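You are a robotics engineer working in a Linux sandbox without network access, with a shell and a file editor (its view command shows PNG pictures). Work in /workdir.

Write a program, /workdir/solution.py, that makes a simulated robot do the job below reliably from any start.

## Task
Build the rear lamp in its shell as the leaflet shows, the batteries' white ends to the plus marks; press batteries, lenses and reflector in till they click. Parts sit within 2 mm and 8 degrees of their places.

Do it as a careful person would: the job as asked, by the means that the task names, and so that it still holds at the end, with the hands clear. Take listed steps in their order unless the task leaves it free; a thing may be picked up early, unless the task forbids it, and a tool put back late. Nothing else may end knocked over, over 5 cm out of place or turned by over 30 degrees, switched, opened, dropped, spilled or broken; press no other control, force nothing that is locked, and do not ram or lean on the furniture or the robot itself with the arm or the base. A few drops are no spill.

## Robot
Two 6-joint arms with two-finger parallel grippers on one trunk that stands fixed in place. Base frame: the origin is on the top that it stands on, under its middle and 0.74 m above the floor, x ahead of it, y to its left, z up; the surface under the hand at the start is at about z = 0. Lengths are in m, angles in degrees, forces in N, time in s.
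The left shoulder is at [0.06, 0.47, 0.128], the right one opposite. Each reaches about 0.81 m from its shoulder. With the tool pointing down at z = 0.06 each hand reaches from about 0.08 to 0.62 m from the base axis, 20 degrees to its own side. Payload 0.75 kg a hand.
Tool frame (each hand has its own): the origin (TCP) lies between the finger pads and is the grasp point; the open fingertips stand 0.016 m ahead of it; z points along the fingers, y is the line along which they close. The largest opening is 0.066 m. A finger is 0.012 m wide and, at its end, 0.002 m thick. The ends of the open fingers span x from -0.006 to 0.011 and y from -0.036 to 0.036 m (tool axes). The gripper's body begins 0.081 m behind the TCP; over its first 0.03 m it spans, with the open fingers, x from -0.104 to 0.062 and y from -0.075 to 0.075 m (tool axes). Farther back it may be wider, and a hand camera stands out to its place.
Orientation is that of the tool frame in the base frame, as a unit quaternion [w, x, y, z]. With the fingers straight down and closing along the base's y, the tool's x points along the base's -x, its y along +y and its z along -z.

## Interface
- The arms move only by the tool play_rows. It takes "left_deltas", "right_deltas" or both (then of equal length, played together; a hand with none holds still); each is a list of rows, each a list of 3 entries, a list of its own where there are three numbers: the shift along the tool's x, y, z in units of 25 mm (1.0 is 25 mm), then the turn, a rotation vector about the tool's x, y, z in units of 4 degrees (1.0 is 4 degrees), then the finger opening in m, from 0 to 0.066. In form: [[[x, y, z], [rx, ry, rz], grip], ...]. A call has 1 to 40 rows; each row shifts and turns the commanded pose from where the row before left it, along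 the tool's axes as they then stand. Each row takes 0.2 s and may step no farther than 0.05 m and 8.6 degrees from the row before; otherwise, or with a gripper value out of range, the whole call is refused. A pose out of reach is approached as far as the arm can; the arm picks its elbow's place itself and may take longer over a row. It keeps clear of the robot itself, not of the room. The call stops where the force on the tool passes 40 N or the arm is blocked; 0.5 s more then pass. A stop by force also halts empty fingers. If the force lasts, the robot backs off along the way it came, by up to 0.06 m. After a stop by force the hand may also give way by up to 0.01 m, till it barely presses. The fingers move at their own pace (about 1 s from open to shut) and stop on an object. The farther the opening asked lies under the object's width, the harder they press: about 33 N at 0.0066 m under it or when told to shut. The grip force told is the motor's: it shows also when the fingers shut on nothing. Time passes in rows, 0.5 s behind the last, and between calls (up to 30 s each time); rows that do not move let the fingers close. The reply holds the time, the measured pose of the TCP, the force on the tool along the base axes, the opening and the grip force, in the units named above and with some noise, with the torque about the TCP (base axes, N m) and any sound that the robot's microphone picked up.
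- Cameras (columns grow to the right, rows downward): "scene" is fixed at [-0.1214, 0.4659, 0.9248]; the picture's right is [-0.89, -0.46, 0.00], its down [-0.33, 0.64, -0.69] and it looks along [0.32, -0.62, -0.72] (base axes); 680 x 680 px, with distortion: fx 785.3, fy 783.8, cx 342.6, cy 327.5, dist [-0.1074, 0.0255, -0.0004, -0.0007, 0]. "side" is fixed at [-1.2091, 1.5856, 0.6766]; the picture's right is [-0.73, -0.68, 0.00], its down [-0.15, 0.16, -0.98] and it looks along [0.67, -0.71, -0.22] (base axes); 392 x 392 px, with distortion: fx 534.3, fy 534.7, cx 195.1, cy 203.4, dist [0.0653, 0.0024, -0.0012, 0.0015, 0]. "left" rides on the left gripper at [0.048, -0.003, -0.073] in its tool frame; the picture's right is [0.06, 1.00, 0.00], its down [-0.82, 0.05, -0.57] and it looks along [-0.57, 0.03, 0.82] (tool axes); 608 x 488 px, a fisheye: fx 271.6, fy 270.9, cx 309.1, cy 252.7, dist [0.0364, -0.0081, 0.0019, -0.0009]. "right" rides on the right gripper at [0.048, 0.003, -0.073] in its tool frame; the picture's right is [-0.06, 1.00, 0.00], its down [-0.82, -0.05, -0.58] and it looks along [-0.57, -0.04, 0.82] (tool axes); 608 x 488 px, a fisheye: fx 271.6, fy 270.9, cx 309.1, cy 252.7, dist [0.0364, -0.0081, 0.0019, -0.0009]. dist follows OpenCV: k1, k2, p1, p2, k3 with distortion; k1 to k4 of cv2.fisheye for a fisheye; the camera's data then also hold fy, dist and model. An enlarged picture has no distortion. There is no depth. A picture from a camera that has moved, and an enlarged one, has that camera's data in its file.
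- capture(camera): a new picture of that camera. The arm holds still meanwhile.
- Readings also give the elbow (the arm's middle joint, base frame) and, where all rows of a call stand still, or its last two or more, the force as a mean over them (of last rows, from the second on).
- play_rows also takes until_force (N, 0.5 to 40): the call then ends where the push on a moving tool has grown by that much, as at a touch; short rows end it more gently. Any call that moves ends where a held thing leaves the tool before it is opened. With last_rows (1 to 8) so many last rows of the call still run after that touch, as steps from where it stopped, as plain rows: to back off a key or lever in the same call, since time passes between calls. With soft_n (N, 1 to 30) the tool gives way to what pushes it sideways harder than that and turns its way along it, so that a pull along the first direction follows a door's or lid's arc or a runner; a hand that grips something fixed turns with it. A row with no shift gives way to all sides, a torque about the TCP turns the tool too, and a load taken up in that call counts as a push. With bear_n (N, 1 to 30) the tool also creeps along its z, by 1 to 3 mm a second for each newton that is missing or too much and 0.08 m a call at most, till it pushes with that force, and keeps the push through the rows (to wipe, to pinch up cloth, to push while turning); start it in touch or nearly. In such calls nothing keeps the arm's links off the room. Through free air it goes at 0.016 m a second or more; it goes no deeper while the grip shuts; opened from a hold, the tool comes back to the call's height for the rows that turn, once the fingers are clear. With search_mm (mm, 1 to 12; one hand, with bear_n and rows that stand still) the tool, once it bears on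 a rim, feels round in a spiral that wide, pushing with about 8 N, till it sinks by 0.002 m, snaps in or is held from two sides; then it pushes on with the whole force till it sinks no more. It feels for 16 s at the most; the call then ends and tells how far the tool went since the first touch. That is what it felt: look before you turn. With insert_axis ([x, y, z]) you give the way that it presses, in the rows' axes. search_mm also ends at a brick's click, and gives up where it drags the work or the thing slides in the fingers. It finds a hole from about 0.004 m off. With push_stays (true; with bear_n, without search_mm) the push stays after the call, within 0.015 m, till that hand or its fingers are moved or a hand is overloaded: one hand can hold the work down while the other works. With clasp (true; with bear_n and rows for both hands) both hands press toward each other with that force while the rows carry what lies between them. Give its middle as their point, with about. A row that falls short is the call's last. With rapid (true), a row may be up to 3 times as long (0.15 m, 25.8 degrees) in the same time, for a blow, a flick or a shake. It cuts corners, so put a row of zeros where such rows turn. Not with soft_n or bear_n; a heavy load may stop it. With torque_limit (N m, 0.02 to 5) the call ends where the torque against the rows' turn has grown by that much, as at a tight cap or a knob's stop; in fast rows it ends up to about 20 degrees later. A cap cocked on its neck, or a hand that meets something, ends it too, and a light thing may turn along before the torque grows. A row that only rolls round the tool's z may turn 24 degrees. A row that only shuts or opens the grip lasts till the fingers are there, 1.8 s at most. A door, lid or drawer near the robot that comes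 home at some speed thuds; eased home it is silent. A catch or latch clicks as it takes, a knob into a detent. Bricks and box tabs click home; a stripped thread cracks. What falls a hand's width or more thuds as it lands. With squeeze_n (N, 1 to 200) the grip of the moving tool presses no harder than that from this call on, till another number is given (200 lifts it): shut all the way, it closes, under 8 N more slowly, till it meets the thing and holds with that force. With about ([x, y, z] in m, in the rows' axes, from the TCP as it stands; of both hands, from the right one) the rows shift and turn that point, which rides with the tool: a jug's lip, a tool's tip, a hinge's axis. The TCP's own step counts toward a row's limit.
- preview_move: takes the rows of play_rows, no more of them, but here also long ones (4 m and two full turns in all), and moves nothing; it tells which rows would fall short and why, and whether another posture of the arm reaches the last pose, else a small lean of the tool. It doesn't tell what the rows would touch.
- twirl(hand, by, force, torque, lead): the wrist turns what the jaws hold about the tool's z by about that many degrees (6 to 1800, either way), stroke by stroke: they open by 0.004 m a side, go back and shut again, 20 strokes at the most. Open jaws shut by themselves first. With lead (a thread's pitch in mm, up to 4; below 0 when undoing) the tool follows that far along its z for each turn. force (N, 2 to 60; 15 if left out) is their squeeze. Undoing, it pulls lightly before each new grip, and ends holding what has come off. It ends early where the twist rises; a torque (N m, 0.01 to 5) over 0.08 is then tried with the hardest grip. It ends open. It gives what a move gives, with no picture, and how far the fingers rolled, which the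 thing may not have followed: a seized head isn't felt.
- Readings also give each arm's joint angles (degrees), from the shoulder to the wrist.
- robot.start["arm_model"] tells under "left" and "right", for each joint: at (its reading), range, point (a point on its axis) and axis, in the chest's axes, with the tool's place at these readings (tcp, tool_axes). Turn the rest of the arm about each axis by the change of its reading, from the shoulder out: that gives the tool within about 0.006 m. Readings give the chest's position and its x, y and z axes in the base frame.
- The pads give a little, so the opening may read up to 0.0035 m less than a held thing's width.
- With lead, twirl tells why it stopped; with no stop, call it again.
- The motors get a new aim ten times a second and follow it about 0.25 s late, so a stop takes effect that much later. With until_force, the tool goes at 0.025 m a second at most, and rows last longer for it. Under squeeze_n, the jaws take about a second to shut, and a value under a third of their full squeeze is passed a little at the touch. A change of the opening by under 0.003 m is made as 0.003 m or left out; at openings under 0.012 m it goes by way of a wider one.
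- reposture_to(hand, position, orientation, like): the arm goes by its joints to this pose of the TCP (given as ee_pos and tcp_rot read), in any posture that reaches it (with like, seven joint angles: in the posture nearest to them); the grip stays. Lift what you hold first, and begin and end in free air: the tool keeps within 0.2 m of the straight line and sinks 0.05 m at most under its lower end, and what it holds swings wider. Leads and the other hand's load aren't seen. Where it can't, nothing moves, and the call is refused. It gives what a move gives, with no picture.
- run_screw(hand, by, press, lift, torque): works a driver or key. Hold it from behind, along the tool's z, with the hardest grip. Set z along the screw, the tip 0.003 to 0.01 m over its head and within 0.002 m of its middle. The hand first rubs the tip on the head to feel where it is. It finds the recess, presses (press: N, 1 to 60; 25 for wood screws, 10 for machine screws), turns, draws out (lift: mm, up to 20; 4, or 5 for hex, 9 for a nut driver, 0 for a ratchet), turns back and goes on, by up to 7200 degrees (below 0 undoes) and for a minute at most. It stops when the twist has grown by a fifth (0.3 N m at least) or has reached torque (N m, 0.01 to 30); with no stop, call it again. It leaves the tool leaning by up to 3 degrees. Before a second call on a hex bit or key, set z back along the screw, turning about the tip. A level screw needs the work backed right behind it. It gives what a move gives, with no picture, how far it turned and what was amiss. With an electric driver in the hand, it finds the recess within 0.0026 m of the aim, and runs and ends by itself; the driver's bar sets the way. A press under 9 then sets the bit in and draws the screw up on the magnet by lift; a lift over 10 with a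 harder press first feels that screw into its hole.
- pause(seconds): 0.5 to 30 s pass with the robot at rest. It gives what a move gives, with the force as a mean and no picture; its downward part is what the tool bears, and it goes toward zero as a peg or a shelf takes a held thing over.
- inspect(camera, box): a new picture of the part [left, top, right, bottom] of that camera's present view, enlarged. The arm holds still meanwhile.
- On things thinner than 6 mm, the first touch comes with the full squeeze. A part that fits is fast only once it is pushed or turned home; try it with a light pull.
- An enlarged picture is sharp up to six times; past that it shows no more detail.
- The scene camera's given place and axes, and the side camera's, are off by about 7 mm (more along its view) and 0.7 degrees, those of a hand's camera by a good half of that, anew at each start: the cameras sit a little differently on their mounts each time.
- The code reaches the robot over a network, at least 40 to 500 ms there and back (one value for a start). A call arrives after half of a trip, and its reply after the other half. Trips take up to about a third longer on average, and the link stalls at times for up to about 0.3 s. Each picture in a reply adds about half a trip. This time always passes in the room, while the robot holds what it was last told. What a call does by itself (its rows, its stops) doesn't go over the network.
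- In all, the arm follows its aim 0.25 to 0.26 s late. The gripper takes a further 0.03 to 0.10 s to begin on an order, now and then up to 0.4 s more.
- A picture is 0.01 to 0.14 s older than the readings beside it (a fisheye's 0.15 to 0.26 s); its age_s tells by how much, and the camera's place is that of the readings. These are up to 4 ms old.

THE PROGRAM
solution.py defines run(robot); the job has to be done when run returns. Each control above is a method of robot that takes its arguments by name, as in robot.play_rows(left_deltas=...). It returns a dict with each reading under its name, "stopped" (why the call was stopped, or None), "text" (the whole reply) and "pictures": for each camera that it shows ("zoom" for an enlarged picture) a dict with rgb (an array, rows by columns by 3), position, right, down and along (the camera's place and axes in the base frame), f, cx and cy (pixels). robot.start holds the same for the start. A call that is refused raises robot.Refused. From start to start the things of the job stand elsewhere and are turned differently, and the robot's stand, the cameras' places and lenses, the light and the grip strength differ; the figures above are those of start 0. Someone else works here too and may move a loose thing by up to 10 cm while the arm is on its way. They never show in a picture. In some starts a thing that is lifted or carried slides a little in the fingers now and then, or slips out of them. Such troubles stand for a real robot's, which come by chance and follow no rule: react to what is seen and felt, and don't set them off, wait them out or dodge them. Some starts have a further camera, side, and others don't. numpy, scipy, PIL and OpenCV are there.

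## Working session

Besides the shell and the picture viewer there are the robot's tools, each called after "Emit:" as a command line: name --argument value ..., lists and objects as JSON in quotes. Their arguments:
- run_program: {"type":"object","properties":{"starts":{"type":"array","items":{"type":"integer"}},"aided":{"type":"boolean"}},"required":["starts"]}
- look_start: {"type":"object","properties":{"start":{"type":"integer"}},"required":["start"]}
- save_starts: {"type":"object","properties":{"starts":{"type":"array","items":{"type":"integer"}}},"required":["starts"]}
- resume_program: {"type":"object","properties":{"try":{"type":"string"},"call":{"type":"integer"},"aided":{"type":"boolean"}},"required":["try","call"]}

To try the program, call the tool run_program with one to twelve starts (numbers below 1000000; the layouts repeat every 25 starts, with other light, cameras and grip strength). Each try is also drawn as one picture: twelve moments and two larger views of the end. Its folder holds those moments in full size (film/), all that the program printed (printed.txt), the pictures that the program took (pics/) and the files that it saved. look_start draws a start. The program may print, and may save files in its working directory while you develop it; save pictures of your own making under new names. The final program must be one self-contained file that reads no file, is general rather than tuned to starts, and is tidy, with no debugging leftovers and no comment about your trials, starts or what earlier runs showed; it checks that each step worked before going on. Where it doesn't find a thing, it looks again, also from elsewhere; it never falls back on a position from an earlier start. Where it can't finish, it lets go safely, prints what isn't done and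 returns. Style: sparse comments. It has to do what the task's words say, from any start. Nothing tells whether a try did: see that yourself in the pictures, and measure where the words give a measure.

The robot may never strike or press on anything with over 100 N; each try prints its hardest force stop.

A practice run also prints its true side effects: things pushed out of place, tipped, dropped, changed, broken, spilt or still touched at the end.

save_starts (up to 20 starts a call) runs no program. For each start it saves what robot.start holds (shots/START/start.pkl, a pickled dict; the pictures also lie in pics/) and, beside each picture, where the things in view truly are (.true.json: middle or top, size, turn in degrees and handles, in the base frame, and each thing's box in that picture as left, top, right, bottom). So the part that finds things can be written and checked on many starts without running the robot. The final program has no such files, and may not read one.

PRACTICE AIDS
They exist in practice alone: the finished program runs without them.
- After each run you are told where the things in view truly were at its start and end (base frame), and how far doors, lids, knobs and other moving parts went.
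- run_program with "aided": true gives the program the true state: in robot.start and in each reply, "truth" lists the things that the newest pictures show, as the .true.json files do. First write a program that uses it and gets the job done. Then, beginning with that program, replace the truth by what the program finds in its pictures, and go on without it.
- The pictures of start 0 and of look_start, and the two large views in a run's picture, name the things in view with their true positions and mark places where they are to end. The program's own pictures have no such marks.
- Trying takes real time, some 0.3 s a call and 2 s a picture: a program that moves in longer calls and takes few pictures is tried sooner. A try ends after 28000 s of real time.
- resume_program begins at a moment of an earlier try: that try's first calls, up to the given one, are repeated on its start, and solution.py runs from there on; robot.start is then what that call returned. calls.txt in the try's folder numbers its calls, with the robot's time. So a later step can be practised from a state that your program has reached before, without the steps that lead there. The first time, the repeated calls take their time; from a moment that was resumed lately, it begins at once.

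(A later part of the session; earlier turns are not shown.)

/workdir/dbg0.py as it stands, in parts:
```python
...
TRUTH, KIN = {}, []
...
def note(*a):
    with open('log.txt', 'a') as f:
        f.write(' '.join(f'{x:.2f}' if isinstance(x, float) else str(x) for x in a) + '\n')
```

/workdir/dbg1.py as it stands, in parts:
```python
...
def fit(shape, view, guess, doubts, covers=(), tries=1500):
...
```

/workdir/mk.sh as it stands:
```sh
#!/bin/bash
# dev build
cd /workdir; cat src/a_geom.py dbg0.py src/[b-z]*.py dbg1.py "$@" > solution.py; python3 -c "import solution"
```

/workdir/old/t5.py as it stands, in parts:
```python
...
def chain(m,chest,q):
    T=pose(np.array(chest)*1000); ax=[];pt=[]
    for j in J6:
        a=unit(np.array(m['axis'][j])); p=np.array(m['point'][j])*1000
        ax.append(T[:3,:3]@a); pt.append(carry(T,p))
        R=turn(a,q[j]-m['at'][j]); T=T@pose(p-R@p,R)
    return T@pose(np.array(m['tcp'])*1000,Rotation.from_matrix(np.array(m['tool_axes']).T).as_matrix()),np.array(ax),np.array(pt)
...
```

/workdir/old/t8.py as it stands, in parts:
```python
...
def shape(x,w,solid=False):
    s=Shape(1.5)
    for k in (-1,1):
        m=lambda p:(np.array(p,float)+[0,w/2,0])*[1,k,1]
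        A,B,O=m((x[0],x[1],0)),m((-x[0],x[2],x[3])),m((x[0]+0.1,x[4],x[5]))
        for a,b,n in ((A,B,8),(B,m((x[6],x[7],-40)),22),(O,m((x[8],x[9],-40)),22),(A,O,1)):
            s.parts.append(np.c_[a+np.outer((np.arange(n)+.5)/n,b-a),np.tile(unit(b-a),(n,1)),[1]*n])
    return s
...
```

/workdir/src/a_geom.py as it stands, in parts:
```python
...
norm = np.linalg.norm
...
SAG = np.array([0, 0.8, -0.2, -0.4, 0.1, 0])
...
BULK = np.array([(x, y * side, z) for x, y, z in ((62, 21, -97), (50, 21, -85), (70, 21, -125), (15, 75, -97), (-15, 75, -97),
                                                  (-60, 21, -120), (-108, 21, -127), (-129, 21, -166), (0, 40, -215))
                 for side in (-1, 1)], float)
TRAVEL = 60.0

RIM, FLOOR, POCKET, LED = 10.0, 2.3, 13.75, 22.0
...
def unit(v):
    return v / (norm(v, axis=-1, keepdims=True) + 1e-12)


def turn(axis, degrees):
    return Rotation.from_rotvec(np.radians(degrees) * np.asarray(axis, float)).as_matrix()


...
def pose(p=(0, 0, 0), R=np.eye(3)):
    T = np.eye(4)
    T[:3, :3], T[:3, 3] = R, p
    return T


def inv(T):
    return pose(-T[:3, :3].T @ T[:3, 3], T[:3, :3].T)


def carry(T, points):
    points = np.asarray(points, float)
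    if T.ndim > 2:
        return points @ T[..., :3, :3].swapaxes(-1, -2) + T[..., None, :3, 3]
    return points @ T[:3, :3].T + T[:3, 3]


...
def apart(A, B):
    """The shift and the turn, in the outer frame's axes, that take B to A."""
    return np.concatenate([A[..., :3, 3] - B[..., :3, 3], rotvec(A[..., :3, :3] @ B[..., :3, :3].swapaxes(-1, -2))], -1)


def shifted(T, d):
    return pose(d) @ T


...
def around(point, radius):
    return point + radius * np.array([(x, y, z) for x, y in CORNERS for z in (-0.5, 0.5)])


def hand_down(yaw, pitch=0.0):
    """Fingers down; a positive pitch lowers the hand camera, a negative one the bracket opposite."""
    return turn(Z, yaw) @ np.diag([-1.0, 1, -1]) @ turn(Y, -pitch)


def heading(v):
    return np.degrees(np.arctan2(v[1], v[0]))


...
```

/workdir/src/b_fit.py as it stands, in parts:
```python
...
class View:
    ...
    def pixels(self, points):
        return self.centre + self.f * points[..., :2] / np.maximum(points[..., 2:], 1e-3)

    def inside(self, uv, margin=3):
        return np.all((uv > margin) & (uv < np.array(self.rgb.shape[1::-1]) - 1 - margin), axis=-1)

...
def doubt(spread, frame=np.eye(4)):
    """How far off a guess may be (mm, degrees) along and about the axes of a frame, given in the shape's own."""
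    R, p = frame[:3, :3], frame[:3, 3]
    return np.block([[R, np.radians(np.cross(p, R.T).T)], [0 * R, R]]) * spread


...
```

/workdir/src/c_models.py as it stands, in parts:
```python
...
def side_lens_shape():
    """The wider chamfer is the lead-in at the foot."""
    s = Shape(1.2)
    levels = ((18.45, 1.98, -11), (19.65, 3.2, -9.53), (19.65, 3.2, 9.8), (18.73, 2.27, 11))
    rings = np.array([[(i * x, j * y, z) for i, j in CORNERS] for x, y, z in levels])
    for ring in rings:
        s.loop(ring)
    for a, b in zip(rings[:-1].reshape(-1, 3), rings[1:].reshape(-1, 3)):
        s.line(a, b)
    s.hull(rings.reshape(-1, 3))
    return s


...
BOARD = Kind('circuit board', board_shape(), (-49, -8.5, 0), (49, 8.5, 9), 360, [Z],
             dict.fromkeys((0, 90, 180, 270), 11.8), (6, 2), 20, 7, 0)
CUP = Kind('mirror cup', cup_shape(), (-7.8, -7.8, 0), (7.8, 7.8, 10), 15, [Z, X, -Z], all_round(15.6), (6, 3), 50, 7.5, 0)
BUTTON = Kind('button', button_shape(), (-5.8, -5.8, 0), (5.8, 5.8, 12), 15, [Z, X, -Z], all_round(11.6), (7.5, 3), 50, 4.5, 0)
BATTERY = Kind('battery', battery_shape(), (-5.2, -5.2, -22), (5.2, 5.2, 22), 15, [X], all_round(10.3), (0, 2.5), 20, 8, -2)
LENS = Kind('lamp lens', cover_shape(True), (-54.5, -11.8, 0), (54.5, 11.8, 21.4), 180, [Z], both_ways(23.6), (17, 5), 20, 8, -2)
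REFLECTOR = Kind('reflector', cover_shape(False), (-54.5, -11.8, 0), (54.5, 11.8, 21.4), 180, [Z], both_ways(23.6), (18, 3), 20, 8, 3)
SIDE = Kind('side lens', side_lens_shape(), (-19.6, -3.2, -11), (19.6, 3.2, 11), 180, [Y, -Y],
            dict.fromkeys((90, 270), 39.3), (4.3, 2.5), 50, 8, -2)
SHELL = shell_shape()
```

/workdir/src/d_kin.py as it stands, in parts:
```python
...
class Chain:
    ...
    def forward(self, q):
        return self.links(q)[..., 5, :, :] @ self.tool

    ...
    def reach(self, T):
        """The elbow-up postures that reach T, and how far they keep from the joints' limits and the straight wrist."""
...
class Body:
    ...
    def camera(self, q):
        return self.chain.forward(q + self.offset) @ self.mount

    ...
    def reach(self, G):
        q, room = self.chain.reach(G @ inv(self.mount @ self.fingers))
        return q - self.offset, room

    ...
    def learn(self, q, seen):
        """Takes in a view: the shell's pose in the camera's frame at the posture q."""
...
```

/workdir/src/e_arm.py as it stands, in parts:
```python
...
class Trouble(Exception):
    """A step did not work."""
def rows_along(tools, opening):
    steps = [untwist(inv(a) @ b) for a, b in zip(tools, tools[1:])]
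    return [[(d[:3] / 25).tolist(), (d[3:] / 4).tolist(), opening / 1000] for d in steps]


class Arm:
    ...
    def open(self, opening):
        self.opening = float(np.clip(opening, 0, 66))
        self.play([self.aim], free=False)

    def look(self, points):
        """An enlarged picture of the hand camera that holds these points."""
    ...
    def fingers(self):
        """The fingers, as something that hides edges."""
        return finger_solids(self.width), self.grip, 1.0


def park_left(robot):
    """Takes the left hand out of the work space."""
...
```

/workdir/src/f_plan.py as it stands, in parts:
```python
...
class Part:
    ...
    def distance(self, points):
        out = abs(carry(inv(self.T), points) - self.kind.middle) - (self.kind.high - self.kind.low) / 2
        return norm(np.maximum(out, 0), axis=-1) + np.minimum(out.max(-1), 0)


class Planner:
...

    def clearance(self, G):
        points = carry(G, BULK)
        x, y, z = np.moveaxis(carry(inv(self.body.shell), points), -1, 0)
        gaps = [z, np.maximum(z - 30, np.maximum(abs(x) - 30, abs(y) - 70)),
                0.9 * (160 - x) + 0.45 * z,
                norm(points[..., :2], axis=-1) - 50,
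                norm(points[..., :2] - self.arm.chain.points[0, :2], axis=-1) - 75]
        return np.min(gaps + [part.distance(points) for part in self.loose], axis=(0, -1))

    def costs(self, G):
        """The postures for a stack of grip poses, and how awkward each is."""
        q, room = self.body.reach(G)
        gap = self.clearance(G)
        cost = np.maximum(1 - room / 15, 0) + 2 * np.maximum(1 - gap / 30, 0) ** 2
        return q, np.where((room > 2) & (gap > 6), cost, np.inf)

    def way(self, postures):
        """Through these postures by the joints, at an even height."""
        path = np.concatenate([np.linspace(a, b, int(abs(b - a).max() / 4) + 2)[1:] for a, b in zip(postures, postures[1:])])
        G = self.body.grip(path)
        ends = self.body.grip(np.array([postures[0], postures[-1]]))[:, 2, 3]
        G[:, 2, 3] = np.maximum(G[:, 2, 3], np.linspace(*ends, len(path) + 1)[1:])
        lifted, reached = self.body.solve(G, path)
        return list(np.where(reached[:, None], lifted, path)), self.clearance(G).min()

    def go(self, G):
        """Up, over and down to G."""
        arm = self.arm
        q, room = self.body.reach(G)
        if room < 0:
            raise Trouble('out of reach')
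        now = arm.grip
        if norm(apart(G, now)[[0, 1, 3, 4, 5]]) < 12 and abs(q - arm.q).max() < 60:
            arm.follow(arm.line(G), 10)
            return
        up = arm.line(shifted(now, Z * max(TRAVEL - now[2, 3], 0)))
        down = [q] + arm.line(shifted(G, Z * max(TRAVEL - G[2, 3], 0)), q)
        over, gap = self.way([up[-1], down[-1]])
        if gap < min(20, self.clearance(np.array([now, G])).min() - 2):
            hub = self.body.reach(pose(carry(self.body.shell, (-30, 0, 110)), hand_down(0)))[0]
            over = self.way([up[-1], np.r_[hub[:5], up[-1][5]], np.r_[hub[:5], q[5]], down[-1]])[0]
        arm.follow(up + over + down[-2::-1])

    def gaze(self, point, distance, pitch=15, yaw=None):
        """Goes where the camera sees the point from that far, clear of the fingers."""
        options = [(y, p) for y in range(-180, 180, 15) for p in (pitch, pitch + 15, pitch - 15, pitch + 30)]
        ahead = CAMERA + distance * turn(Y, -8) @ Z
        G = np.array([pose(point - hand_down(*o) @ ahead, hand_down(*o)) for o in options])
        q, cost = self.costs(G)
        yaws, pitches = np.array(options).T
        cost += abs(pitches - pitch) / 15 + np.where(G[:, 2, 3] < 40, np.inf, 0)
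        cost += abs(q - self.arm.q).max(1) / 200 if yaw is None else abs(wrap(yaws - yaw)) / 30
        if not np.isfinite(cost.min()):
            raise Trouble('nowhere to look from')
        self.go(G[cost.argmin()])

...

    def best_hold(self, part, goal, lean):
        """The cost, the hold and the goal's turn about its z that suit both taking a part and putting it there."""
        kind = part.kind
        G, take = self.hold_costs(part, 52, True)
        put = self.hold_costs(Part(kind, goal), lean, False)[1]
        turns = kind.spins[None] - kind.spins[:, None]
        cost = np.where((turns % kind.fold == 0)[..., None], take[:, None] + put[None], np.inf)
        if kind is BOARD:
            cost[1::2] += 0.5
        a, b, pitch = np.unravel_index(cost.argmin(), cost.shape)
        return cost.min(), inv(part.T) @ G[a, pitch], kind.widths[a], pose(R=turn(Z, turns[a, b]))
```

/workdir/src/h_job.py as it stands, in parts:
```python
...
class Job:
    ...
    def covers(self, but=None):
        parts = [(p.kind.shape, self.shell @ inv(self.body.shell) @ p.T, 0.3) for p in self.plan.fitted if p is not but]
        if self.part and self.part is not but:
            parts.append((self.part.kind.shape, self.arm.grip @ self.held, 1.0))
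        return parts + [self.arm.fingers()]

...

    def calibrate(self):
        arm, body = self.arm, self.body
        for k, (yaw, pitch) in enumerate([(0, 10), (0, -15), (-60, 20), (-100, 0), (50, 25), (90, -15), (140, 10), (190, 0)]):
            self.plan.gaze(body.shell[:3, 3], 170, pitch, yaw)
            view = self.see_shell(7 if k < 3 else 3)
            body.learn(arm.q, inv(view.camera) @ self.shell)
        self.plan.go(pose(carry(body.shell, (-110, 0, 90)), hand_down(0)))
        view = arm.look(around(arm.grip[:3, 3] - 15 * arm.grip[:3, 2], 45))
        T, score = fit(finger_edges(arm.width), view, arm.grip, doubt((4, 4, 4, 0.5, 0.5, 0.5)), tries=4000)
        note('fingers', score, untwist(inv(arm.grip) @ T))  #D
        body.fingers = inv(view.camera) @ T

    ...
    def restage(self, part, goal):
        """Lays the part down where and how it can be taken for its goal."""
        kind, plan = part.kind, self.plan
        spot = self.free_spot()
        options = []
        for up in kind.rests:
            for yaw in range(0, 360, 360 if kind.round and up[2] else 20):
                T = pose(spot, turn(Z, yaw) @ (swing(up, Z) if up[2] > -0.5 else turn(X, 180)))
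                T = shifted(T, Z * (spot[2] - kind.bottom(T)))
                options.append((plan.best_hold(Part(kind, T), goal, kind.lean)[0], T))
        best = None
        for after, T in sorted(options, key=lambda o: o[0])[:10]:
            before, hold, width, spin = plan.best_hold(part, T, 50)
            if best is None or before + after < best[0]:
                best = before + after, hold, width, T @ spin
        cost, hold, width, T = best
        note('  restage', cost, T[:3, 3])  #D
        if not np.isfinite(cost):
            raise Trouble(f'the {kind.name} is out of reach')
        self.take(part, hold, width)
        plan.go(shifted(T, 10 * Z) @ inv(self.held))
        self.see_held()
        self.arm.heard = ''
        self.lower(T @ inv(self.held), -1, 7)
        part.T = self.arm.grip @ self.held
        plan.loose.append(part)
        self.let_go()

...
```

View /workdir/v/a.png

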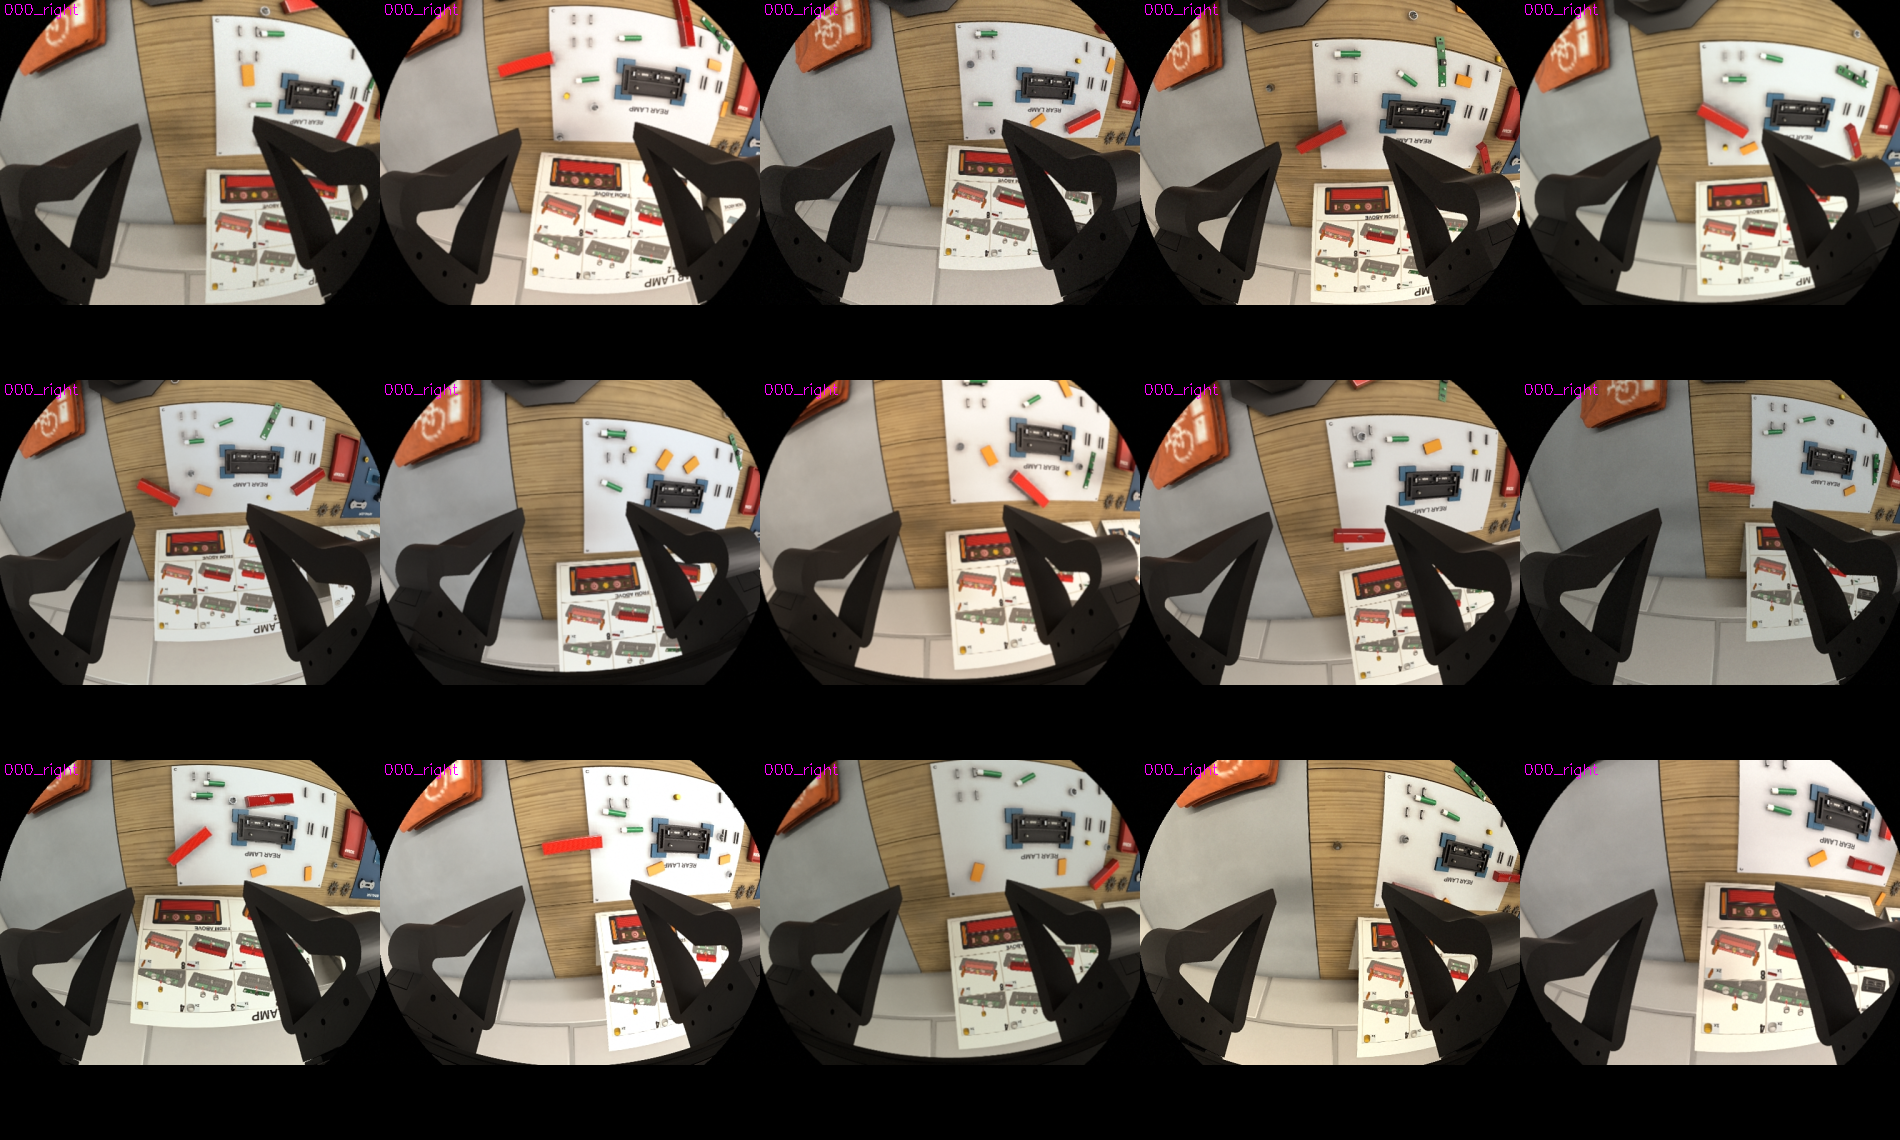

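```bash
cd /workdir; cat > src/g_find.py <<'E'


# ---------------------------------------------------------------- finding things in a picture

def ramp(value, low, high):
    return np.clip((value - low) / (high - low), 0, 1)


class Sheet:
    """A view as it would look from straight above, true at one height, with a pixel for each mm."""

    def __init__(self, view, height, white=np.ones(3), half=180):
        eye, along = view.camera[:3, 3], view.camera[:3, 2]
        self.corner = (eye + along * (height - eye[2]) / min(along[2], -0.3))[:2] - half
        self.height, self.view = height, view
        self.points = np.dstack([*(np.mgrid[:2 * half, :2 * half] + self.corner[:, None, None]), np.full((2 * half,) * 2, height)])
        self.uv = view.pixels(carry(inv(view.camera), self.points)).astype(np.float32)
        self.seen = view.inside(self.uv, 1)
        shrink = max(view.f / norm(eye - self.points[half, half]) * 0.35, 0.5)
        self.rgb = cv2.remap(cv2.GaussianBlur(view.rgb, (0, 0), shrink), self.uv, None, cv2.INTER_LINEAR, borderMode=cv2.BORDER_REPLICATE) / white
        self.level = np.log(self.rgb + 10).astype(np.float32)

    def blank(self, corners):
        """Leaves out what a body with these corners covers."""
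        mask = np.zeros(self.view.rgb.shape[:2], np.uint8)
        uv = self.view.pixels(carry(inv(self.view.camera), corners))
        cv2.fillConvexPoly(mask, cv2.convexHull(np.clip(uv, -5000, 5000).astype(np.int32)), 1)
        self.seen &= cv2.remap(mask, self.uv, None, cv2.INTER_NEAREST) == 0

    def match(self, layers, size, yaws):
        """The best response to a turned stencil, and its turn. layers: pairs of a map and its weights over u, v."""
        x, y = np.mgrid[-size:size + 1, -size:size + 1]
        responses = []
        for yaw in np.radians(yaws):
            u, v = x * np.cos(yaw) + y * np.sin(yaw), y * np.cos(yaw) - x * np.sin(yaw)
            responses.append(sum(cv2.filter2D((layer * self.seen).astype(np.float32), -1, weights(u, v).astype(np.float32),
                                              borderType=cv2.BORDER_CONSTANT) for layer, weights in layers))
        return np.max(responses, 0), np.array(yaws)[np.argmax(responses, 0)]

    def peaks(self, response, yaw, least, spacing, count):
        """The strength, place and turn of the best responses."""
        found = np.argwhere((response == ndimage.maximum_filter(response, 2 * spacing + 1)) & (response > least) & self.seen)
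        found = sorted(map(tuple, found), key=lambda at: -response[at])[:count]
        return [(response[at], self.points[at], yaw[at]) for at in found]


def mean_over(mask):
    return mask / mask.sum()


def spot_shell(view):
    """Where a dark box stands between four blue corners, or None."""
    sheet = Sheet(view, 10)
    r, g, b = np.moveaxis(sheet.level, 2, 0)
    blue, dark = ramp(b - r, 0.2, 0.4), ramp(np.percentile(g[sheet.seen], 80) - g, 0.5, 0.9) * ramp(r - b, 0.4, 0.25)

    def corners(u, v):
        return mean_over((abs(u) < 41) & (abs(v) < 80) & (abs(u) > 12) & (abs(v) > 45) & ((abs(u) > 29) | (abs(v) > 68)))

    def box(u, v):
        return mean_over((abs(u) < 27) & (abs(v) < 66))

    response, yaw = sheet.match([(blue, lambda u, v: corners(u, v) - box(u, v)), (dark, lambda u, v: box(u, v) / 2)], 92, range(-90, 90, 4))
    for strength, place, yaw in sheet.peaks(response, yaw, 0.7, 30, 1):
        note('spot', strength, place, yaw)  #D
        return pose(place * (1, 1, 0.4), turn(Z, yaw))


def facing(view, shell):
    """Turns the shell's pose so that the pocket with the contacts and the lettering is at -x."""
    floor = np.array([(x, y, 4) for x in np.arange(-18, -9.0) for y in np.arange(-52, 53.0)])
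    contrast = []
    for side in (1, -1):
        uv = view.pixels(carry(inv(view.camera) @ shell, floor * (side, 1, 1))).astype(np.float32)
        contrast.append(cv2.remap(view.rgb, uv[None], None, cv2.INTER_LINEAR).std())
    note('facing', np.array(contrast))  #D
    return shell if contrast[0] > contrast[1] else shell @ pose(R=turn(Z, 180))
E
python3 - <<'E'
p='src/f_plan.py'; s=open(p).read()
a=s.index("    def clearance"); b=s.index("    def way")
s=s[:a]+'''    def clearance(self, G):
        points = carry(G, BULK)
        gaps = [points[..., 2] - 5, norm(points[..., :2], axis=-1) - 70, norm(points[..., :2] - self.arm.chain.points[0, :2], axis=-1) - 75]
        if self.body.shell is not None:
            x, y, z = np.moveaxis(carry(inv(self.body.shell), points), -1, 0)
            gaps[0] = z
            gaps += [np.maximum(z - 30, np.maximum(abs(x) - 30, abs(y) - 70)), 0.9 * (self.back - 30 - points[..., 0]) + 0.45 * z]
        return np.min(gaps + [part.distance(points) for part in self.loose], axis=(0, -1))

    @property
    def back(self):
        """Where the leaflets stand."""
        return self.body.shell[0, 3] + 190

    def costs(self, G):
        """The postures for a stack of grip poses, and how awkward each is."""
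        q, room = self.body.reach(G)
        gap = self.clearance(G)
        cost = np.maximum(1 - room / 15, 0) + 2 * np.maximum(1 - gap / 30, 0) ** 2 + (np.maximum(q[..., 2] - FOLDED, 0) / 15) ** 2
        return q, np.where((room > 2) & (gap > 6), cost, np.inf)

    def allows(self, G):
        """Asks the robot whether it can get there, where the arm is folded close to itself."""
        arm, q = self.arm, self.body.reach(G)[0]
        if q[2] < FOLDED:
            return True
        tools = arm.chain.forward(np.linspace(arm.aim, q - SAG, 5))
        tools = np.r_[tools[:1], pose(40 * Z) @ tools[1:], [shifted(tools[-1], 4 * unit(arm.chain.points[0] * (1, 1, 0) - G[:3, 3]) - 3 * Z)]]
        reply = arm.robot.preview_move(right_deltas=rows_along(tools, arm.opening))
        note('  preview', q, reply['text'][:100])  #D
        return 'would fall short' not in reply['text']

'''+s[b:]
s=s.replace("def gaze(self, point, distance, pitch=15, yaw=None):","def gaze(self, point, distance, pitch=0, yaw=None):")
s=s.replace("for p in (pitch, pitch + 15, pitch - 15, pitch + 30)]","for p in pitch + np.array([0, 15, -15, 30, -30, -45])]")
s=s.replace("np.where(G[:, 2, 3] < 40, np.inf, 0)","np.where((G[:, 2, 3] < 38) | (q[:, 2] > FOLDED + 4), np.inf, 0)")
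s=s.replace("""        if gap < min(20, self.clearance(np.array([now, G])).min() - 2):
            hub = self.body.reach(pose(carry(self.body.shell, (-30, 0, 110)), hand_down(0)))[0]
""","""        if gap < min(20, self.clearance(np.array([now, G])).min() - 2):
            hub = self.body.reach(pose(np.r_[MIDDLE, 115], hand_down(0)))[0]
""")
s=s.replace("""        a, b, pitch = np.unravel_index(cost.argmin(), cost.shape)
        return cost.min(),""","""        for _ in range(40):
            a, b, pitch = np.unravel_index(cost.argmin(), cost.shape)
            if not ask or np.isinf(cost.min()) or self.allows(G[a, pitch]):
                break
            cost[a, :, pitch] = np.inf
        return cost.min(),""").replace("def best_hold(self, part, goal, lean):","def best_hold(self, part, goal, lean, ask=True):")
open(p,'w').write(s)
p='src/a_geom.py'; s=open(p).read()
s=s.replace("TRAVEL = 60.0\n","TRAVEL, FOLDED = 60.0, 130.0\nMIDDLE = np.array([290.0, -210])\nSURVEY = MIDDLE + [(0, 0), (0, 190), (-150, 150), (-150, -30), (-40, -190), (140, -200), (140, 0), (130, 190)]\n")
open(p,'w').write(s)
p='src/h_job.py'; s=open(p).read()
s=s.replace("""    def calibrate(self):
        arm, body = self.arm, self.body
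""","""    def find_shell(self):
        for point in SURVEY:
            view = self.overview(np.r_[point, 0])
            guess = spot_shell(view)
            if guess is not None:
                T, score = fit(SHELL, view, guess, doubt((4, 4, 12, 3, 3, 3)), [self.arm.fingers()], 6000)
                note('  first', score, apart(T, guess))  #D
                if score > 0.4:
                    T = facing(view, T)
                    self.body.first_shell = pose(T[:3, 3] * (1, 1, 0) + 4 * Z, turn(Z, heading(T[:3, 0])))
                    self.body.learn(self.arm.q, inv(view.camera) @ T)
                    return
        raise Trouble('the shell is not to be found')

    def overview(self, point, distance=290, radius=135, yaw=None):
        self.plan.gaze(point, distance, -5, yaw)
        return self.arm.look(around(point, radius) * (1, 1, 0) + point[2] * Z)

    def calibrate(self):
        arm, body = self.arm, self.body
""")
s=s.replace("Part(kind, T), goal, kind.lean)[0]","Part(kind, T), goal, kind.lean, False)[0]")
open(p,'w').write(s)
p='src/c_models.py'; s=open(p).read()
s=s.replace('''    """The wider chamfer is the lead-in at the foot."""''','''    """The narrower chamfer is the lead-in at the foot."""''')
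s=s.replace("levels = ((18.45, 1.98, -11), (19.65, 3.2, -9.53), (19.65, 3.2, 9.8), (18.73, 2.27, 11))","levels = ((18.73, 2.27, -11), (19.65, 3.2, -9.8), (19.65, 3.2, 9.53), (18.45, 1.98, 11))")
open(p,'w').write(s)
E
cat > x4.py <<'E'

NM = {'circuit board': BOARD, 'lamp lens': LENS, 'reflector': REFLECTOR, 'side lens': SIDE, 'battery': BATTERY, 'mirror cup': CUP, 'lamp button': BUTTON}
def run(robot):
    import pickle
    job = Job(robot); arm = job.arm; out = []; th = {}
    def keep(v, tag):
        for t in TRUTH['now']: th[t['name'], tuple(t['centre'])] = t
        out.append(dict(tag=tag, rgb=v.rgb, f=v.f, cx=v.centre[0], cy=v.centre[1], camera=v.camera, grip=arm.grip, width=arm.width, truth=TRUTH['now']))
    try:
        park_left(robot); job.find_shell(); job.calibrate()
        for p in SURVEY: keep(job.overview(np.r_[p, 4]), 'survey')
        S = np.array([t for t in th.values() if t['name'] == 'lamp shell'][0]['centre']) * 1000 - 8 * Z
        for t in list(th.values()):
            if t['name'] in NM:
                k = NM[t['name']]; P = carry(job.body.shell, np.array(t['centre']) * 1000 - S)
                try:
                    for yaw in (None, 45, -45) if k is SIDE else (None,):
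                        job.plan.gaze(P, 160 if k.high[0] > 40 else 135, 0, yaw)
                        keep(arm.look(around(P, max(k.high.max() + 8, 25))), (t['name'], P, t))
                except Trouble as e: print(t['name'], e)
    except Trouble as e: print('TROUBLE', e)
    pickle.dump(dict(views=out, shell=job.body.shell, S=S), open('survey.pkl', 'wb'))
E
./mk.sh x4.py
```

```text
(no output)
```

Emit:
run_program --starts '[3,5,8,9,12,13,14,0]' --aided true

```text
start 3: the program ran to its end; ended at 121 s after 65 calls; force stops 0; side effects: none; picture: runs/018_start3/film.png
truly, at the start (base frame, m): circuit board middle [0.217, -0.177, 0.01], turned 11.0 degrees; mirror cup middle [0.272, -0.503, 0.005], turned -94.0 degrees; mirror cup middle [0.14, -0.242, 0.005], turned 171.0 degrees; lamp button middle [0.176, -0.027, 0.006], turned 91.0 degrees; battery middle [0.218, -0.355, 0.014], turned -90.0 degrees; side lens middle [0.096, -0.131, 0.003], turned -174.0 degrees; battery middle [0.257, -0.247, 0.009], turned -119.0 degrees; side lens middle [0.245, -0.119, 0.007], turned -3.0 degrees; lamp lens middle [0.431, 0.021, 0.016], turned -139.0 degrees; reflector middle [0.38, -0.41, 0.015], turned -63.0 degrees; scrap tray middle [0.295, 0.082, 0.011], turned -90.0 degrees; thumb nut middle [0.277, 0.188, 0.013], turned -90.0 degrees; worn jockey wheel middle [0.47, 0.053, 0.003], turned -90.0 degrees; lamp shell middle [0.33, -0.21, 0.012], turned -90.0 degrees; thumb nut middle [0.222, 0.188, 0.013], turned -90.0 degrees; worn jockey wheel middle [0.47, 0.115, 0.003], turned -90.0 degrees
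truly, at the end (base frame, m): circuit board middle [0.217, -0.177, 0.01], turned 11.0 degrees; mirror cup middle [0.272, -0.503, 0.005], turned -94.0 degrees; mirror cup middle [0.14, -0.242, 0.005], turned 171.0 degrees; lamp button middle [0.176, -0.027, 0.006], turned 91.0 degrees; battery middle [0.218, -0.355, 0.014], turned -90.0 degrees; side lens middle [0.096, -0.131, 0.003], turned -174.0 degrees; battery middle [0.257, -0.247, 0.009], turned -119.0 degrees; side lens middle [0.245, -0.119, 0.007], turned -3.0 degrees; lamp lens middle [0.431, 0.021, 0.016], turned -139.0 degrees; reflector middle [0.38, -0.41, 0.015], turned -63.0 degrees; new jockey wheel middle [0.238, 0.355, 0.015], turned -90.0 degrees; lamp shell middle [0.33, -0.21, 0.012], turned -90.0 degrees; new jockey wheel middle [0.238, 0.27, 0.015], turned -90.0 degrees; leaflet middle [0.605, -0.224, 0.133], turned -87.0 degrees; thumb nut middle [0.277, 0.188, 0.013], turned -90.0 degrees; thumb nut middle [0.222, 0.188, 0.013], turned -90.0 degrees

start 5: the program ran to its end; ended at 118 s after 62 calls; force stops 0; side effects: none; picture: runs/018_start5/film.png
truly, at the start (base frame, m): circuit board middle [0.229, -0.167, 0.01], turned -24.0 degrees; mirror cup middle [0.135, -0.376, 0.005], turned 42.0 degrees; mirror cup middle [0.355, -0.359, 0.009], turned 85.0 degrees; lamp button middle [0.425, -0.157, 0.01], turned 107.0 degrees; battery middle [0.239, -0.281, 0.009], turned -68.0 degrees; side lens middle [0.094, -0.117, 0.003], turned 32.0 degrees; battery middle [0.279, -0.346, 0.009], turned -88.0 degrees; side lens middle [0.4, -0.33, 0.007], turned 157.0 degrees; lamp lens middle [0.373, -0.044, 0.015], turned -53.0 degrees; reflector middle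 [0.394, -0.442, 0.014], turned 56.0 degrees; new jockey wheel middle [0.238, 0.355, 0.015], turned -90.0 degrees; cage plate middle [0.44, 0.222, 0.014], turned -90.0 degrees; new jockey wheel middle [0.238, 0.27, 0.015], turned -90.0 degrees; leaflet middle [0.629, 0.25, 0.133], turned -90.0 degrees; thumb nut middle [0.277, 0.188, 0.013], turned -90.0 degrees; lamp shell middle [0.33, -0.21, 0.012], turned -90.0 degrees
truly, at the end (base frame, m): circuit board middle [0.229, -0.167, 0.01], turned -24.0 degrees; mirror cup middle [0.135, -0.376, 0.005], turned 42.0 degrees; mirror cup middle [0.355, -0.359, 0.009], turned 85.0 degrees; lamp button middle [0.425, -0.157, 0.01], turned 107.0 degrees; battery middle [0.239, -0.281, 0.009], turned -68.0 degrees; side lens middle [0.094, -0.117, 0.003], turned 32.0 degrees; battery middle [0.279, -0.346, 0.009], turned -88.0 degrees; side lens middle [0.4, -0.33, 0.007], turned 157.0 degrees; lamp lens middle [0.373, -0.044, 0.015], turned -53.0 degrees; reflector middle [0.394, -0.442, 0.014], turned 56.0 degrees; new jockey wheel middle [0.238, 0.355, 0.015], turned -90.0 degrees; leaflet middle [0.61, -0.261, 0.133], turned -91.0 degrees; lamp shell middle [0.33, -0.21, 0.012], turned -90.0 degrees; cage plate middle [0.44, 0.222, 0.014], turned -90.0 degrees; new jockey wheel middle [0.238, 0.27, 0.015], turned -90.0 degrees; leaflet middle [0.629, 0.25, 0.133], turned -90.0 degrees
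mirror cup nowhere to look from

start 8: the program ran to its end; ended at 146 s after 64 calls; force stops 0; side effects: none; picture: runs/018_start8/film.png
truly, at the start (base frame, m): circuit board middle [0.106, -0.172, 0.006], turned 168.0 degrees; mirror cup middle [0.229, -0.358, 0.009], turned 55.0 degrees; mirror cup middle [0.396, 0.071, 0.005], turned -45.0 degrees; lamp button middle [0.255, -0.097, 0.01], turned 28.0 degrees; battery middle [0.237, -0.293, 0.009], turned -89.0 degrees; side lens middle [0.25, -0.216, 0.007], turned 19.0 degrees; battery middle [0.278, -0.367, 0.009], turned -90.0 degrees; side lens middle [0.131, -0.05, 0.003], turned -120.0 degrees; lamp lens middle [0.425, -0.38, 0.015], turned 81.0 degrees; reflector middle [0.108, -0.312, 0.011], turned 114.0 degrees; new jockey wheel middle [0.238, 0.355, 0.015], turned -90.0 degrees; lamp shell middle [0.33, -0.21, 0.012], turned -90.0 degrees; cage plate middle [0.44, 0.222, 0.014], turned -90.0 degrees; new jockey wheel middle [0.238, 0.27, 0.015], turned -90.0 degrees; leaflet middle [0.629, 0.25, 0.133], turned -90.0 degrees; folded orange t-shirt middle [0.122, -0.713, 0.052], turned -180.0 degrees
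truly, at the end (base frame, m): circuit board middle [0.106, -0.172, 0.006], turned 168.0 degrees; mirror cup middle [0.229, -0.358, 0.009], turned 55.0 degrees; mirror cup middle [0.396, 0.071, 0.005], turned -45.0 degrees; lamp button middle [0.255, -0.097, 0.01], turned 28.0 degrees; battery middle [0.237, -0.293, 0.009], turned -89.0 degrees; side lens middle [0.25, -0.216, 0.007], turned 19.0 degrees; battery middle [0.278, -0.367, 0.009], turned -90.0 degrees; side lens middle [0.131, -0.05, 0.003], turned -120.0 degrees; lamp lens middle [0.425, -0.38, 0.015], turned 81.0 degrees; reflector middle [0.108, -0.312, 0.011], turned 114.0 degrees; lamp shell middle [0.33, -0.21, 0.012], turned -90.0 degrees; new jockey wheel middle [0.238, 0.355, 0.015], turned -90.0 degrees; cage plate middle [0.44, 0.222, 0.014], turned -90.0 degrees; new jockey wheel middle [0.238, 0.27, 0.015], turned -90.0 degrees; leaflet middle [0.629, 0.25, 0.133], turned -90.0 degrees; thumb nut middle [0.277, 0.188, 0.013], turned -90.0 degrees

start 9: the program ran to its end; ended at 119 s after 64 calls; force stops 0; side effects: none; picture: runs/018_start9/film.png
truly, at the start (base frame, m): circuit board middle [0.328, -0.042, 0.016], turned 18.0 degrees; mirror cup middle [0.232, -0.223, 0.009], turned 35.0 degrees; mirror cup middle [0.139, -0.028, 0.005], turned 45.0 degrees; lamp button middle [0.158, -0.191, 0.006], turned 143.0 degrees; battery middle [0.238, -0.288, 0.009], turned -71.0 degrees; side lens middle [0.403, -0.125, 0.007], turned -151.0 degrees; battery middle [0.277, -0.369, 0.009], turned -82.0 degrees; side lens middle [0.123, -0.112, 0.003], turned -107.0 degrees; lamp lens middle [0.086, -0.235, 0.011], turned 81.0 degrees; reflector middle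 [0.41, -0.462, 0.013], turned 85.0 degrees; new jockey wheel middle [0.238, 0.355, 0.015], turned -90.0 degrees; cage plate middle [0.44, 0.222, 0.014], turned -90.0 degrees; new jockey wheel middle [0.238, 0.27, 0.015], turned -90.0 degrees; leaflet middle [0.629, 0.25, 0.133], turned -90.0 degrees; thumb nut middle [0.277, 0.188, 0.013], turned -90.0 degrees; sixteen-tooth cog middle [0.168, 0.71, 0.021], turned -90.0 degrees
truly, at the end (base frame, m): circuit board middle [0.328, -0.042, 0.016], turned 18.0 degrees; mirror cup middle [0.232, -0.223, 0.009], turned 35.0 degrees; mirror cup middle [0.139, -0.028, 0.005], turned 45.0 degrees; lamp button middle [0.158, -0.191, 0.006], turned 143.0 degrees; battery middle [0.238, -0.288, 0.009], turned -71.0 degrees; side lens middle [0.403, -0.125, 0.007], turned -151.0 degrees; battery middle [0.277, -0.369, 0.009], turned -82.0 degrees; side lens middle [0.123, -0.112, 0.003], turned -107.0 degrees; lamp lens middle [0.086, -0.235, 0.011], turned 81.0 degrees; reflector middle [0.41, -0.462, 0.013], turned 85.0 degrees; new jockey wheel middle [0.238, 0.355, 0.015], turned -90.0 degrees; lamp shell middle [0.33, -0.21, 0.012], turned -90.0 degrees; leaflet middle [0.616, -0.218, 0.133], turned -92.0 degrees; cage plate middle [0.44, 0.222, 0.014], turned -90.0 degrees; new jockey wheel middle [0.238, 0.27, 0.015], turned -90.0 degrees; leaflet middle [0.629, 0.25, 0.133], turned -90.0 degrees

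start 12: the program ran to its end; ended at 120 s after 64 calls; force stops 0; side effects: none; picture: runs/018_start12/film.png
truly, at the start (base frame, m): circuit board middle [0.125, -0.085, 0.006], turned -61.0 degrees; mirror cup middle [0.359, -0.06, 0.009], turned -65.0 degrees; mirror cup middle [0.244, -0.188, 0.009], turned 83.0 degrees; lamp button middle [0.354, -0.134, 0.01], turned 161.0 degrees; battery middle [0.232, -0.297, 0.009], turned -59.0 degrees; side lens middle [0.416, -0.401, 0.007], turned 71.0 degrees; battery middle [0.222, -0.364, 0.009], turned -98.0 degrees; side lens middle [0.415, -0.201, 0.007], turned 97.0 degrees; lamp lens middle [0.115, -0.29, 0.011], turned 152.0 degrees; reflector middle [0.431, -0.054, 0.015], turned 128.0 degrees; lamp shell middle [0.33, -0.26, 0.012], turned -90.0 degrees; new jockey wheel middle [0.238, 0.305, 0.015], turned -90.0 degrees; leaflet middle [0.62, -0.267, 0.133], turned -88.0 degrees; sixteen-tooth cog middle [0.168, 0.66, 0.021], turned -90.0 degrees; new jockey wheel middle [0.238, 0.22, 0.015], turned -90.0 degrees; cage plate middle [0.44, 0.172, 0.014], turned -90.0 degrees
truly, at the end (base frame, m): circuit board middle [0.125, -0.085, 0.006], turned -61.0 degrees; mirror cup middle [0.359, -0.06, 0.009], turned -65.0 degrees; mirror cup middle [0.244, -0.188, 0.009], turned 83.0 degrees; lamp button middle [0.354, -0.134, 0.01], turned 161.0 degrees; battery middle [0.232, -0.297, 0.009], turned -59.0 degrees; side lens middle [0.416, -0.401, 0.007], turned 71.0 degrees; battery middle [0.222, -0.364, 0.009], turned -98.0 degrees; side lens middle [0.415, -0.201, 0.007], turned 97.0 degrees; lamp lens middle [0.115, -0.29, 0.011], turned 152.0 degrees; reflector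 middle [0.431, -0.054, 0.015], turned 128.0 degrees; worn jockey wheel middle [0.47, 0.003, 0.003], turned -90.0 degrees; worn jockey wheel middle [0.47, 0.065, 0.003], turned -90.0 degrees; scrap tray middle [0.295, 0.032, 0.011], turned -90.0 degrees; lamp shell middle [0.33, -0.26, 0.012], turned -90.0 degrees; leaflet middle [0.62, -0.267, 0.133], turned -88.0 degrees; cage plate middle [0.44, 0.172, 0.014], turned -90.0 degrees

start 13: the program ran to its end; ended at 112 s after 65 calls; force stops 0; side effects: none; picture: runs/018_start13/film.png
truly, at the start (base frame, m): circuit board middle [0.165, -0.224, 0.008], turned 62.0 degrees; mirror cup middle [0.334, -0.497, 0.005], turned -72.0 degrees; mirror cup middle [0.314, -0.372, 0.009], turned 91.0 degrees; lamp button middle [0.259, -0.156, 0.01], turned -134.0 degrees; battery middle [0.233, -0.337, 0.009], turned -93.0 degrees; side lens middle [0.456, -0.227, 0.007], turned -30.0 degrees; battery middle [0.25, -0.276, 0.009], turned -100.0 degrees; side lens middle [0.164, -0.12, 0.003], turned -91.0 degrees; lamp lens middle [0.353, -0.039, 0.015], turned 96.0 degrees; reflector middle [0.429, -0.331, 0.015], turned -103.0 degrees; scrap tray middle [0.295, 0.082, 0.011], turned -90.0 degrees; thumb nut middle [0.277, 0.188, 0.013], turned -90.0 degrees; worn jockey wheel middle [0.47, 0.053, 0.003], turned -90.0 degrees; thumb nut middle [0.222, 0.188, 0.013], turned -90.0 degrees; lamp shell middle [0.33, -0.21, 0.012], turned -90.0 degrees; worn jockey wheel middle [0.47, 0.115, 0.003], turned -90.0 degrees
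truly, at the end (base frame, m): circuit board middle [0.165, -0.224, 0.008], turned 62.0 degrees; mirror cup middle [0.334, -0.497, 0.005], turned -72.0 degrees; mirror cup middle [0.314, -0.372, 0.009], turned 91.0 degrees; lamp button middle [0.259, -0.156, 0.01], turned -134.0 degrees; battery middle [0.233, -0.337, 0.009], turned -93.0 degrees; side lens middle [0.456, -0.227, 0.007], turned -30.0 degrees; battery middle [0.25, -0.276, 0.009], turned -100.0 degrees; side lens middle [0.164, -0.12, 0.003], turned -91.0 degrees; lamp lens middle [0.353, -0.039, 0.015], turned 96.0 degrees; reflector middle [0.429, -0.331, 0.015], turned -103.0 degrees; lamp shell middle [0.33, -0.21, 0.012], turned -90.0 degrees; leaflet middle [0.603, -0.245, 0.133], turned -93.0 degrees; new jockey wheel middle [0.238, 0.355, 0.015], turned -90.0 degrees; new jockey wheel middle [0.238, 0.27, 0.015], turned -90.0 degrees; thumb nut middle [0.277, 0.188, 0.013], turned -90.0 degrees; thumb nut middle [0.222, 0.188, 0.013], turned -90.0 degrees

start 14: the program ran to its end; ended at 137 s after 65 calls; force stops 0; side effects: none; picture: runs/018_start14/film.png
truly, at the start (base frame, m): circuit board middle [0.103, -0.235, 0.006], turned 113.0 degrees; mirror cup middle [0.291, 0.001, 0.007], turned -57.0 degrees; mirror cup middle [0.265, -0.042, 0.009], turned -126.0 degrees; lamp button middle [0.249, -0.187, 0.01], turned -27.0 degrees; battery middle [0.346, -0.347, 0.009], turned -98.0 degrees; side lens middle [0.428, -0.255, 0.007], turned 33.0 degrees; battery middle [0.313, -0.341, 0.009], turned -84.0 degrees; side lens middle [0.508, -0.003, 0.003], turned 78.0 degrees; lamp lens middle [0.423, -0.118, 0.015], turned -91.0 degrees; reflector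 middle [0.296, -0.085, 0.015], turned -180.0 degrees; scrap tray middle [0.295, 0.082, 0.011], turned -90.0 degrees; thumb nut middle [0.277, 0.188, 0.013], turned -90.0 degrees; worn jockey wheel middle [0.47, 0.053, 0.003], turned -90.0 degrees; thumb nut middle [0.222, 0.188, 0.013], turned -90.0 degrees; lamp shell middle [0.33, -0.21, 0.012], turned -90.0 degrees; worn jockey wheel middle [0.47, 0.115, 0.003], turned -90.0 degrees
truly, at the end (base frame, m): circuit board middle [0.103, -0.235, 0.006], turned 113.0 degrees; mirror cup middle [0.291, 0.001, 0.007], turned -57.0 degrees; mirror cup middle [0.265, -0.042, 0.009], turned -126.0 degrees; lamp button middle [0.249, -0.187, 0.01], turned -27.0 degrees; battery middle [0.346, -0.347, 0.009], turned -98.0 degrees; side lens middle [0.428, -0.255, 0.007], turned 33.0 degrees; battery middle [0.313, -0.341, 0.009], turned -84.0 degrees; side lens middle [0.508, -0.003, 0.003], turned 78.0 degrees; lamp lens middle [0.423, -0.118, 0.015], turned -91.0 degrees; reflector middle [0.296, -0.085, 0.015], turned -180.0 degrees; lamp shell middle [0.33, -0.21, 0.012], turned -90.0 degrees; scrap tray middle [0.295, 0.082, 0.011], turned -90.0 degrees; worn jockey wheel middle [0.47, 0.053, 0.003], turned -90.0 degrees; new jockey wheel middle [0.238, 0.355, 0.015], turned -90.0 degrees; worn jockey wheel middle [0.47, 0.115, 0.003], turned -90.0 degrees; new jockey wheel middle [0.238, 0.27, 0.015], turned -90.0 degrees

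start 0: the program ran to its end; ended at 116 s after 64 calls; force stops 0; side effects: none; picture: runs/018_start0/film.png
truly, at the start (base frame, m): circuit board middle [0.253, -0.012, 0.013], turned -26.0 degrees; mirror cup middle [0.438, -0.322, 0.009], turned 26.0 degrees; mirror cup middle [0.179, -0.326, 0.005], turned 88.0 degrees; lamp button middle [0.076, -0.182, 0.006], turned -29.0 degrees; battery middle [0.219, -0.313, 0.009], turned -84.0 degrees; side lens middle [0.474, -0.04, 0.006], turned 0.0 degrees; battery middle [0.353, -0.329, 0.009], turned -89.0 degrees; side lens middle [0.297, -0.357, 0.007], turned -84.0 degrees; lamp lens middle [0.385, -0.08, 0.015], turned -17.0 degrees; reflector middle [0.146, -0.24, 0.011], turned -67.0 degrees; new jockey wheel middle [0.238, 0.355, 0.015], turned -90.0 degrees; lamp shell middle [0.33, -0.21, 0.012], turned -90.0 degrees; cage plate middle [0.44, 0.222, 0.014], turned -90.0 degrees; new jockey wheel middle [0.238, 0.27, 0.015], turned -90.0 degrees; leaflet middle [0.629, 0.25, 0.133], turned -90.0 degrees; folded orange t-shirt middle [0.122, -0.713, 0.052], turned -180.0 degrees
truly, at the end (base frame, m): circuit board middle [0.253, -0.012, 0.013], turned -26.0 degrees; mirror cup middle [0.438, -0.322, 0.009], turned 26.0 degrees; mirror cup middle [0.179, -0.326, 0.005], turned 88.0 degrees; lamp button middle [0.076, -0.182, 0.006], turned -29.0 degrees; battery middle [0.266, -0.29, 0.009], turned -82.0 degrees; side lens middle [0.474, -0.04, 0.006], turned 0.0 degrees; battery middle [0.353, -0.329, 0.009], turned -89.0 degrees; side lens middle [0.297, -0.357, 0.007], turned -84.0 degrees; lamp lens middle [0.385, -0.08, 0.015], turned -17.0 degrees; reflector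 middle [0.146, -0.24, 0.011], turned -67.0 degrees; lamp shell middle [0.33, -0.21, 0.012], turned -90.0 degrees; new jockey wheel middle [0.238, 0.355, 0.015], turned -90.0 degrees; cage plate middle [0.44, 0.222, 0.014], turned -90.0 degrees; new jockey wheel middle [0.238, 0.27, 0.015], turned -90.0 degrees; leaflet middle [0.629, 0.25, 0.133], turned -90.0 degrees; scrap tray middle [0.295, 0.082, 0.011], turned -90.0 degrees
```

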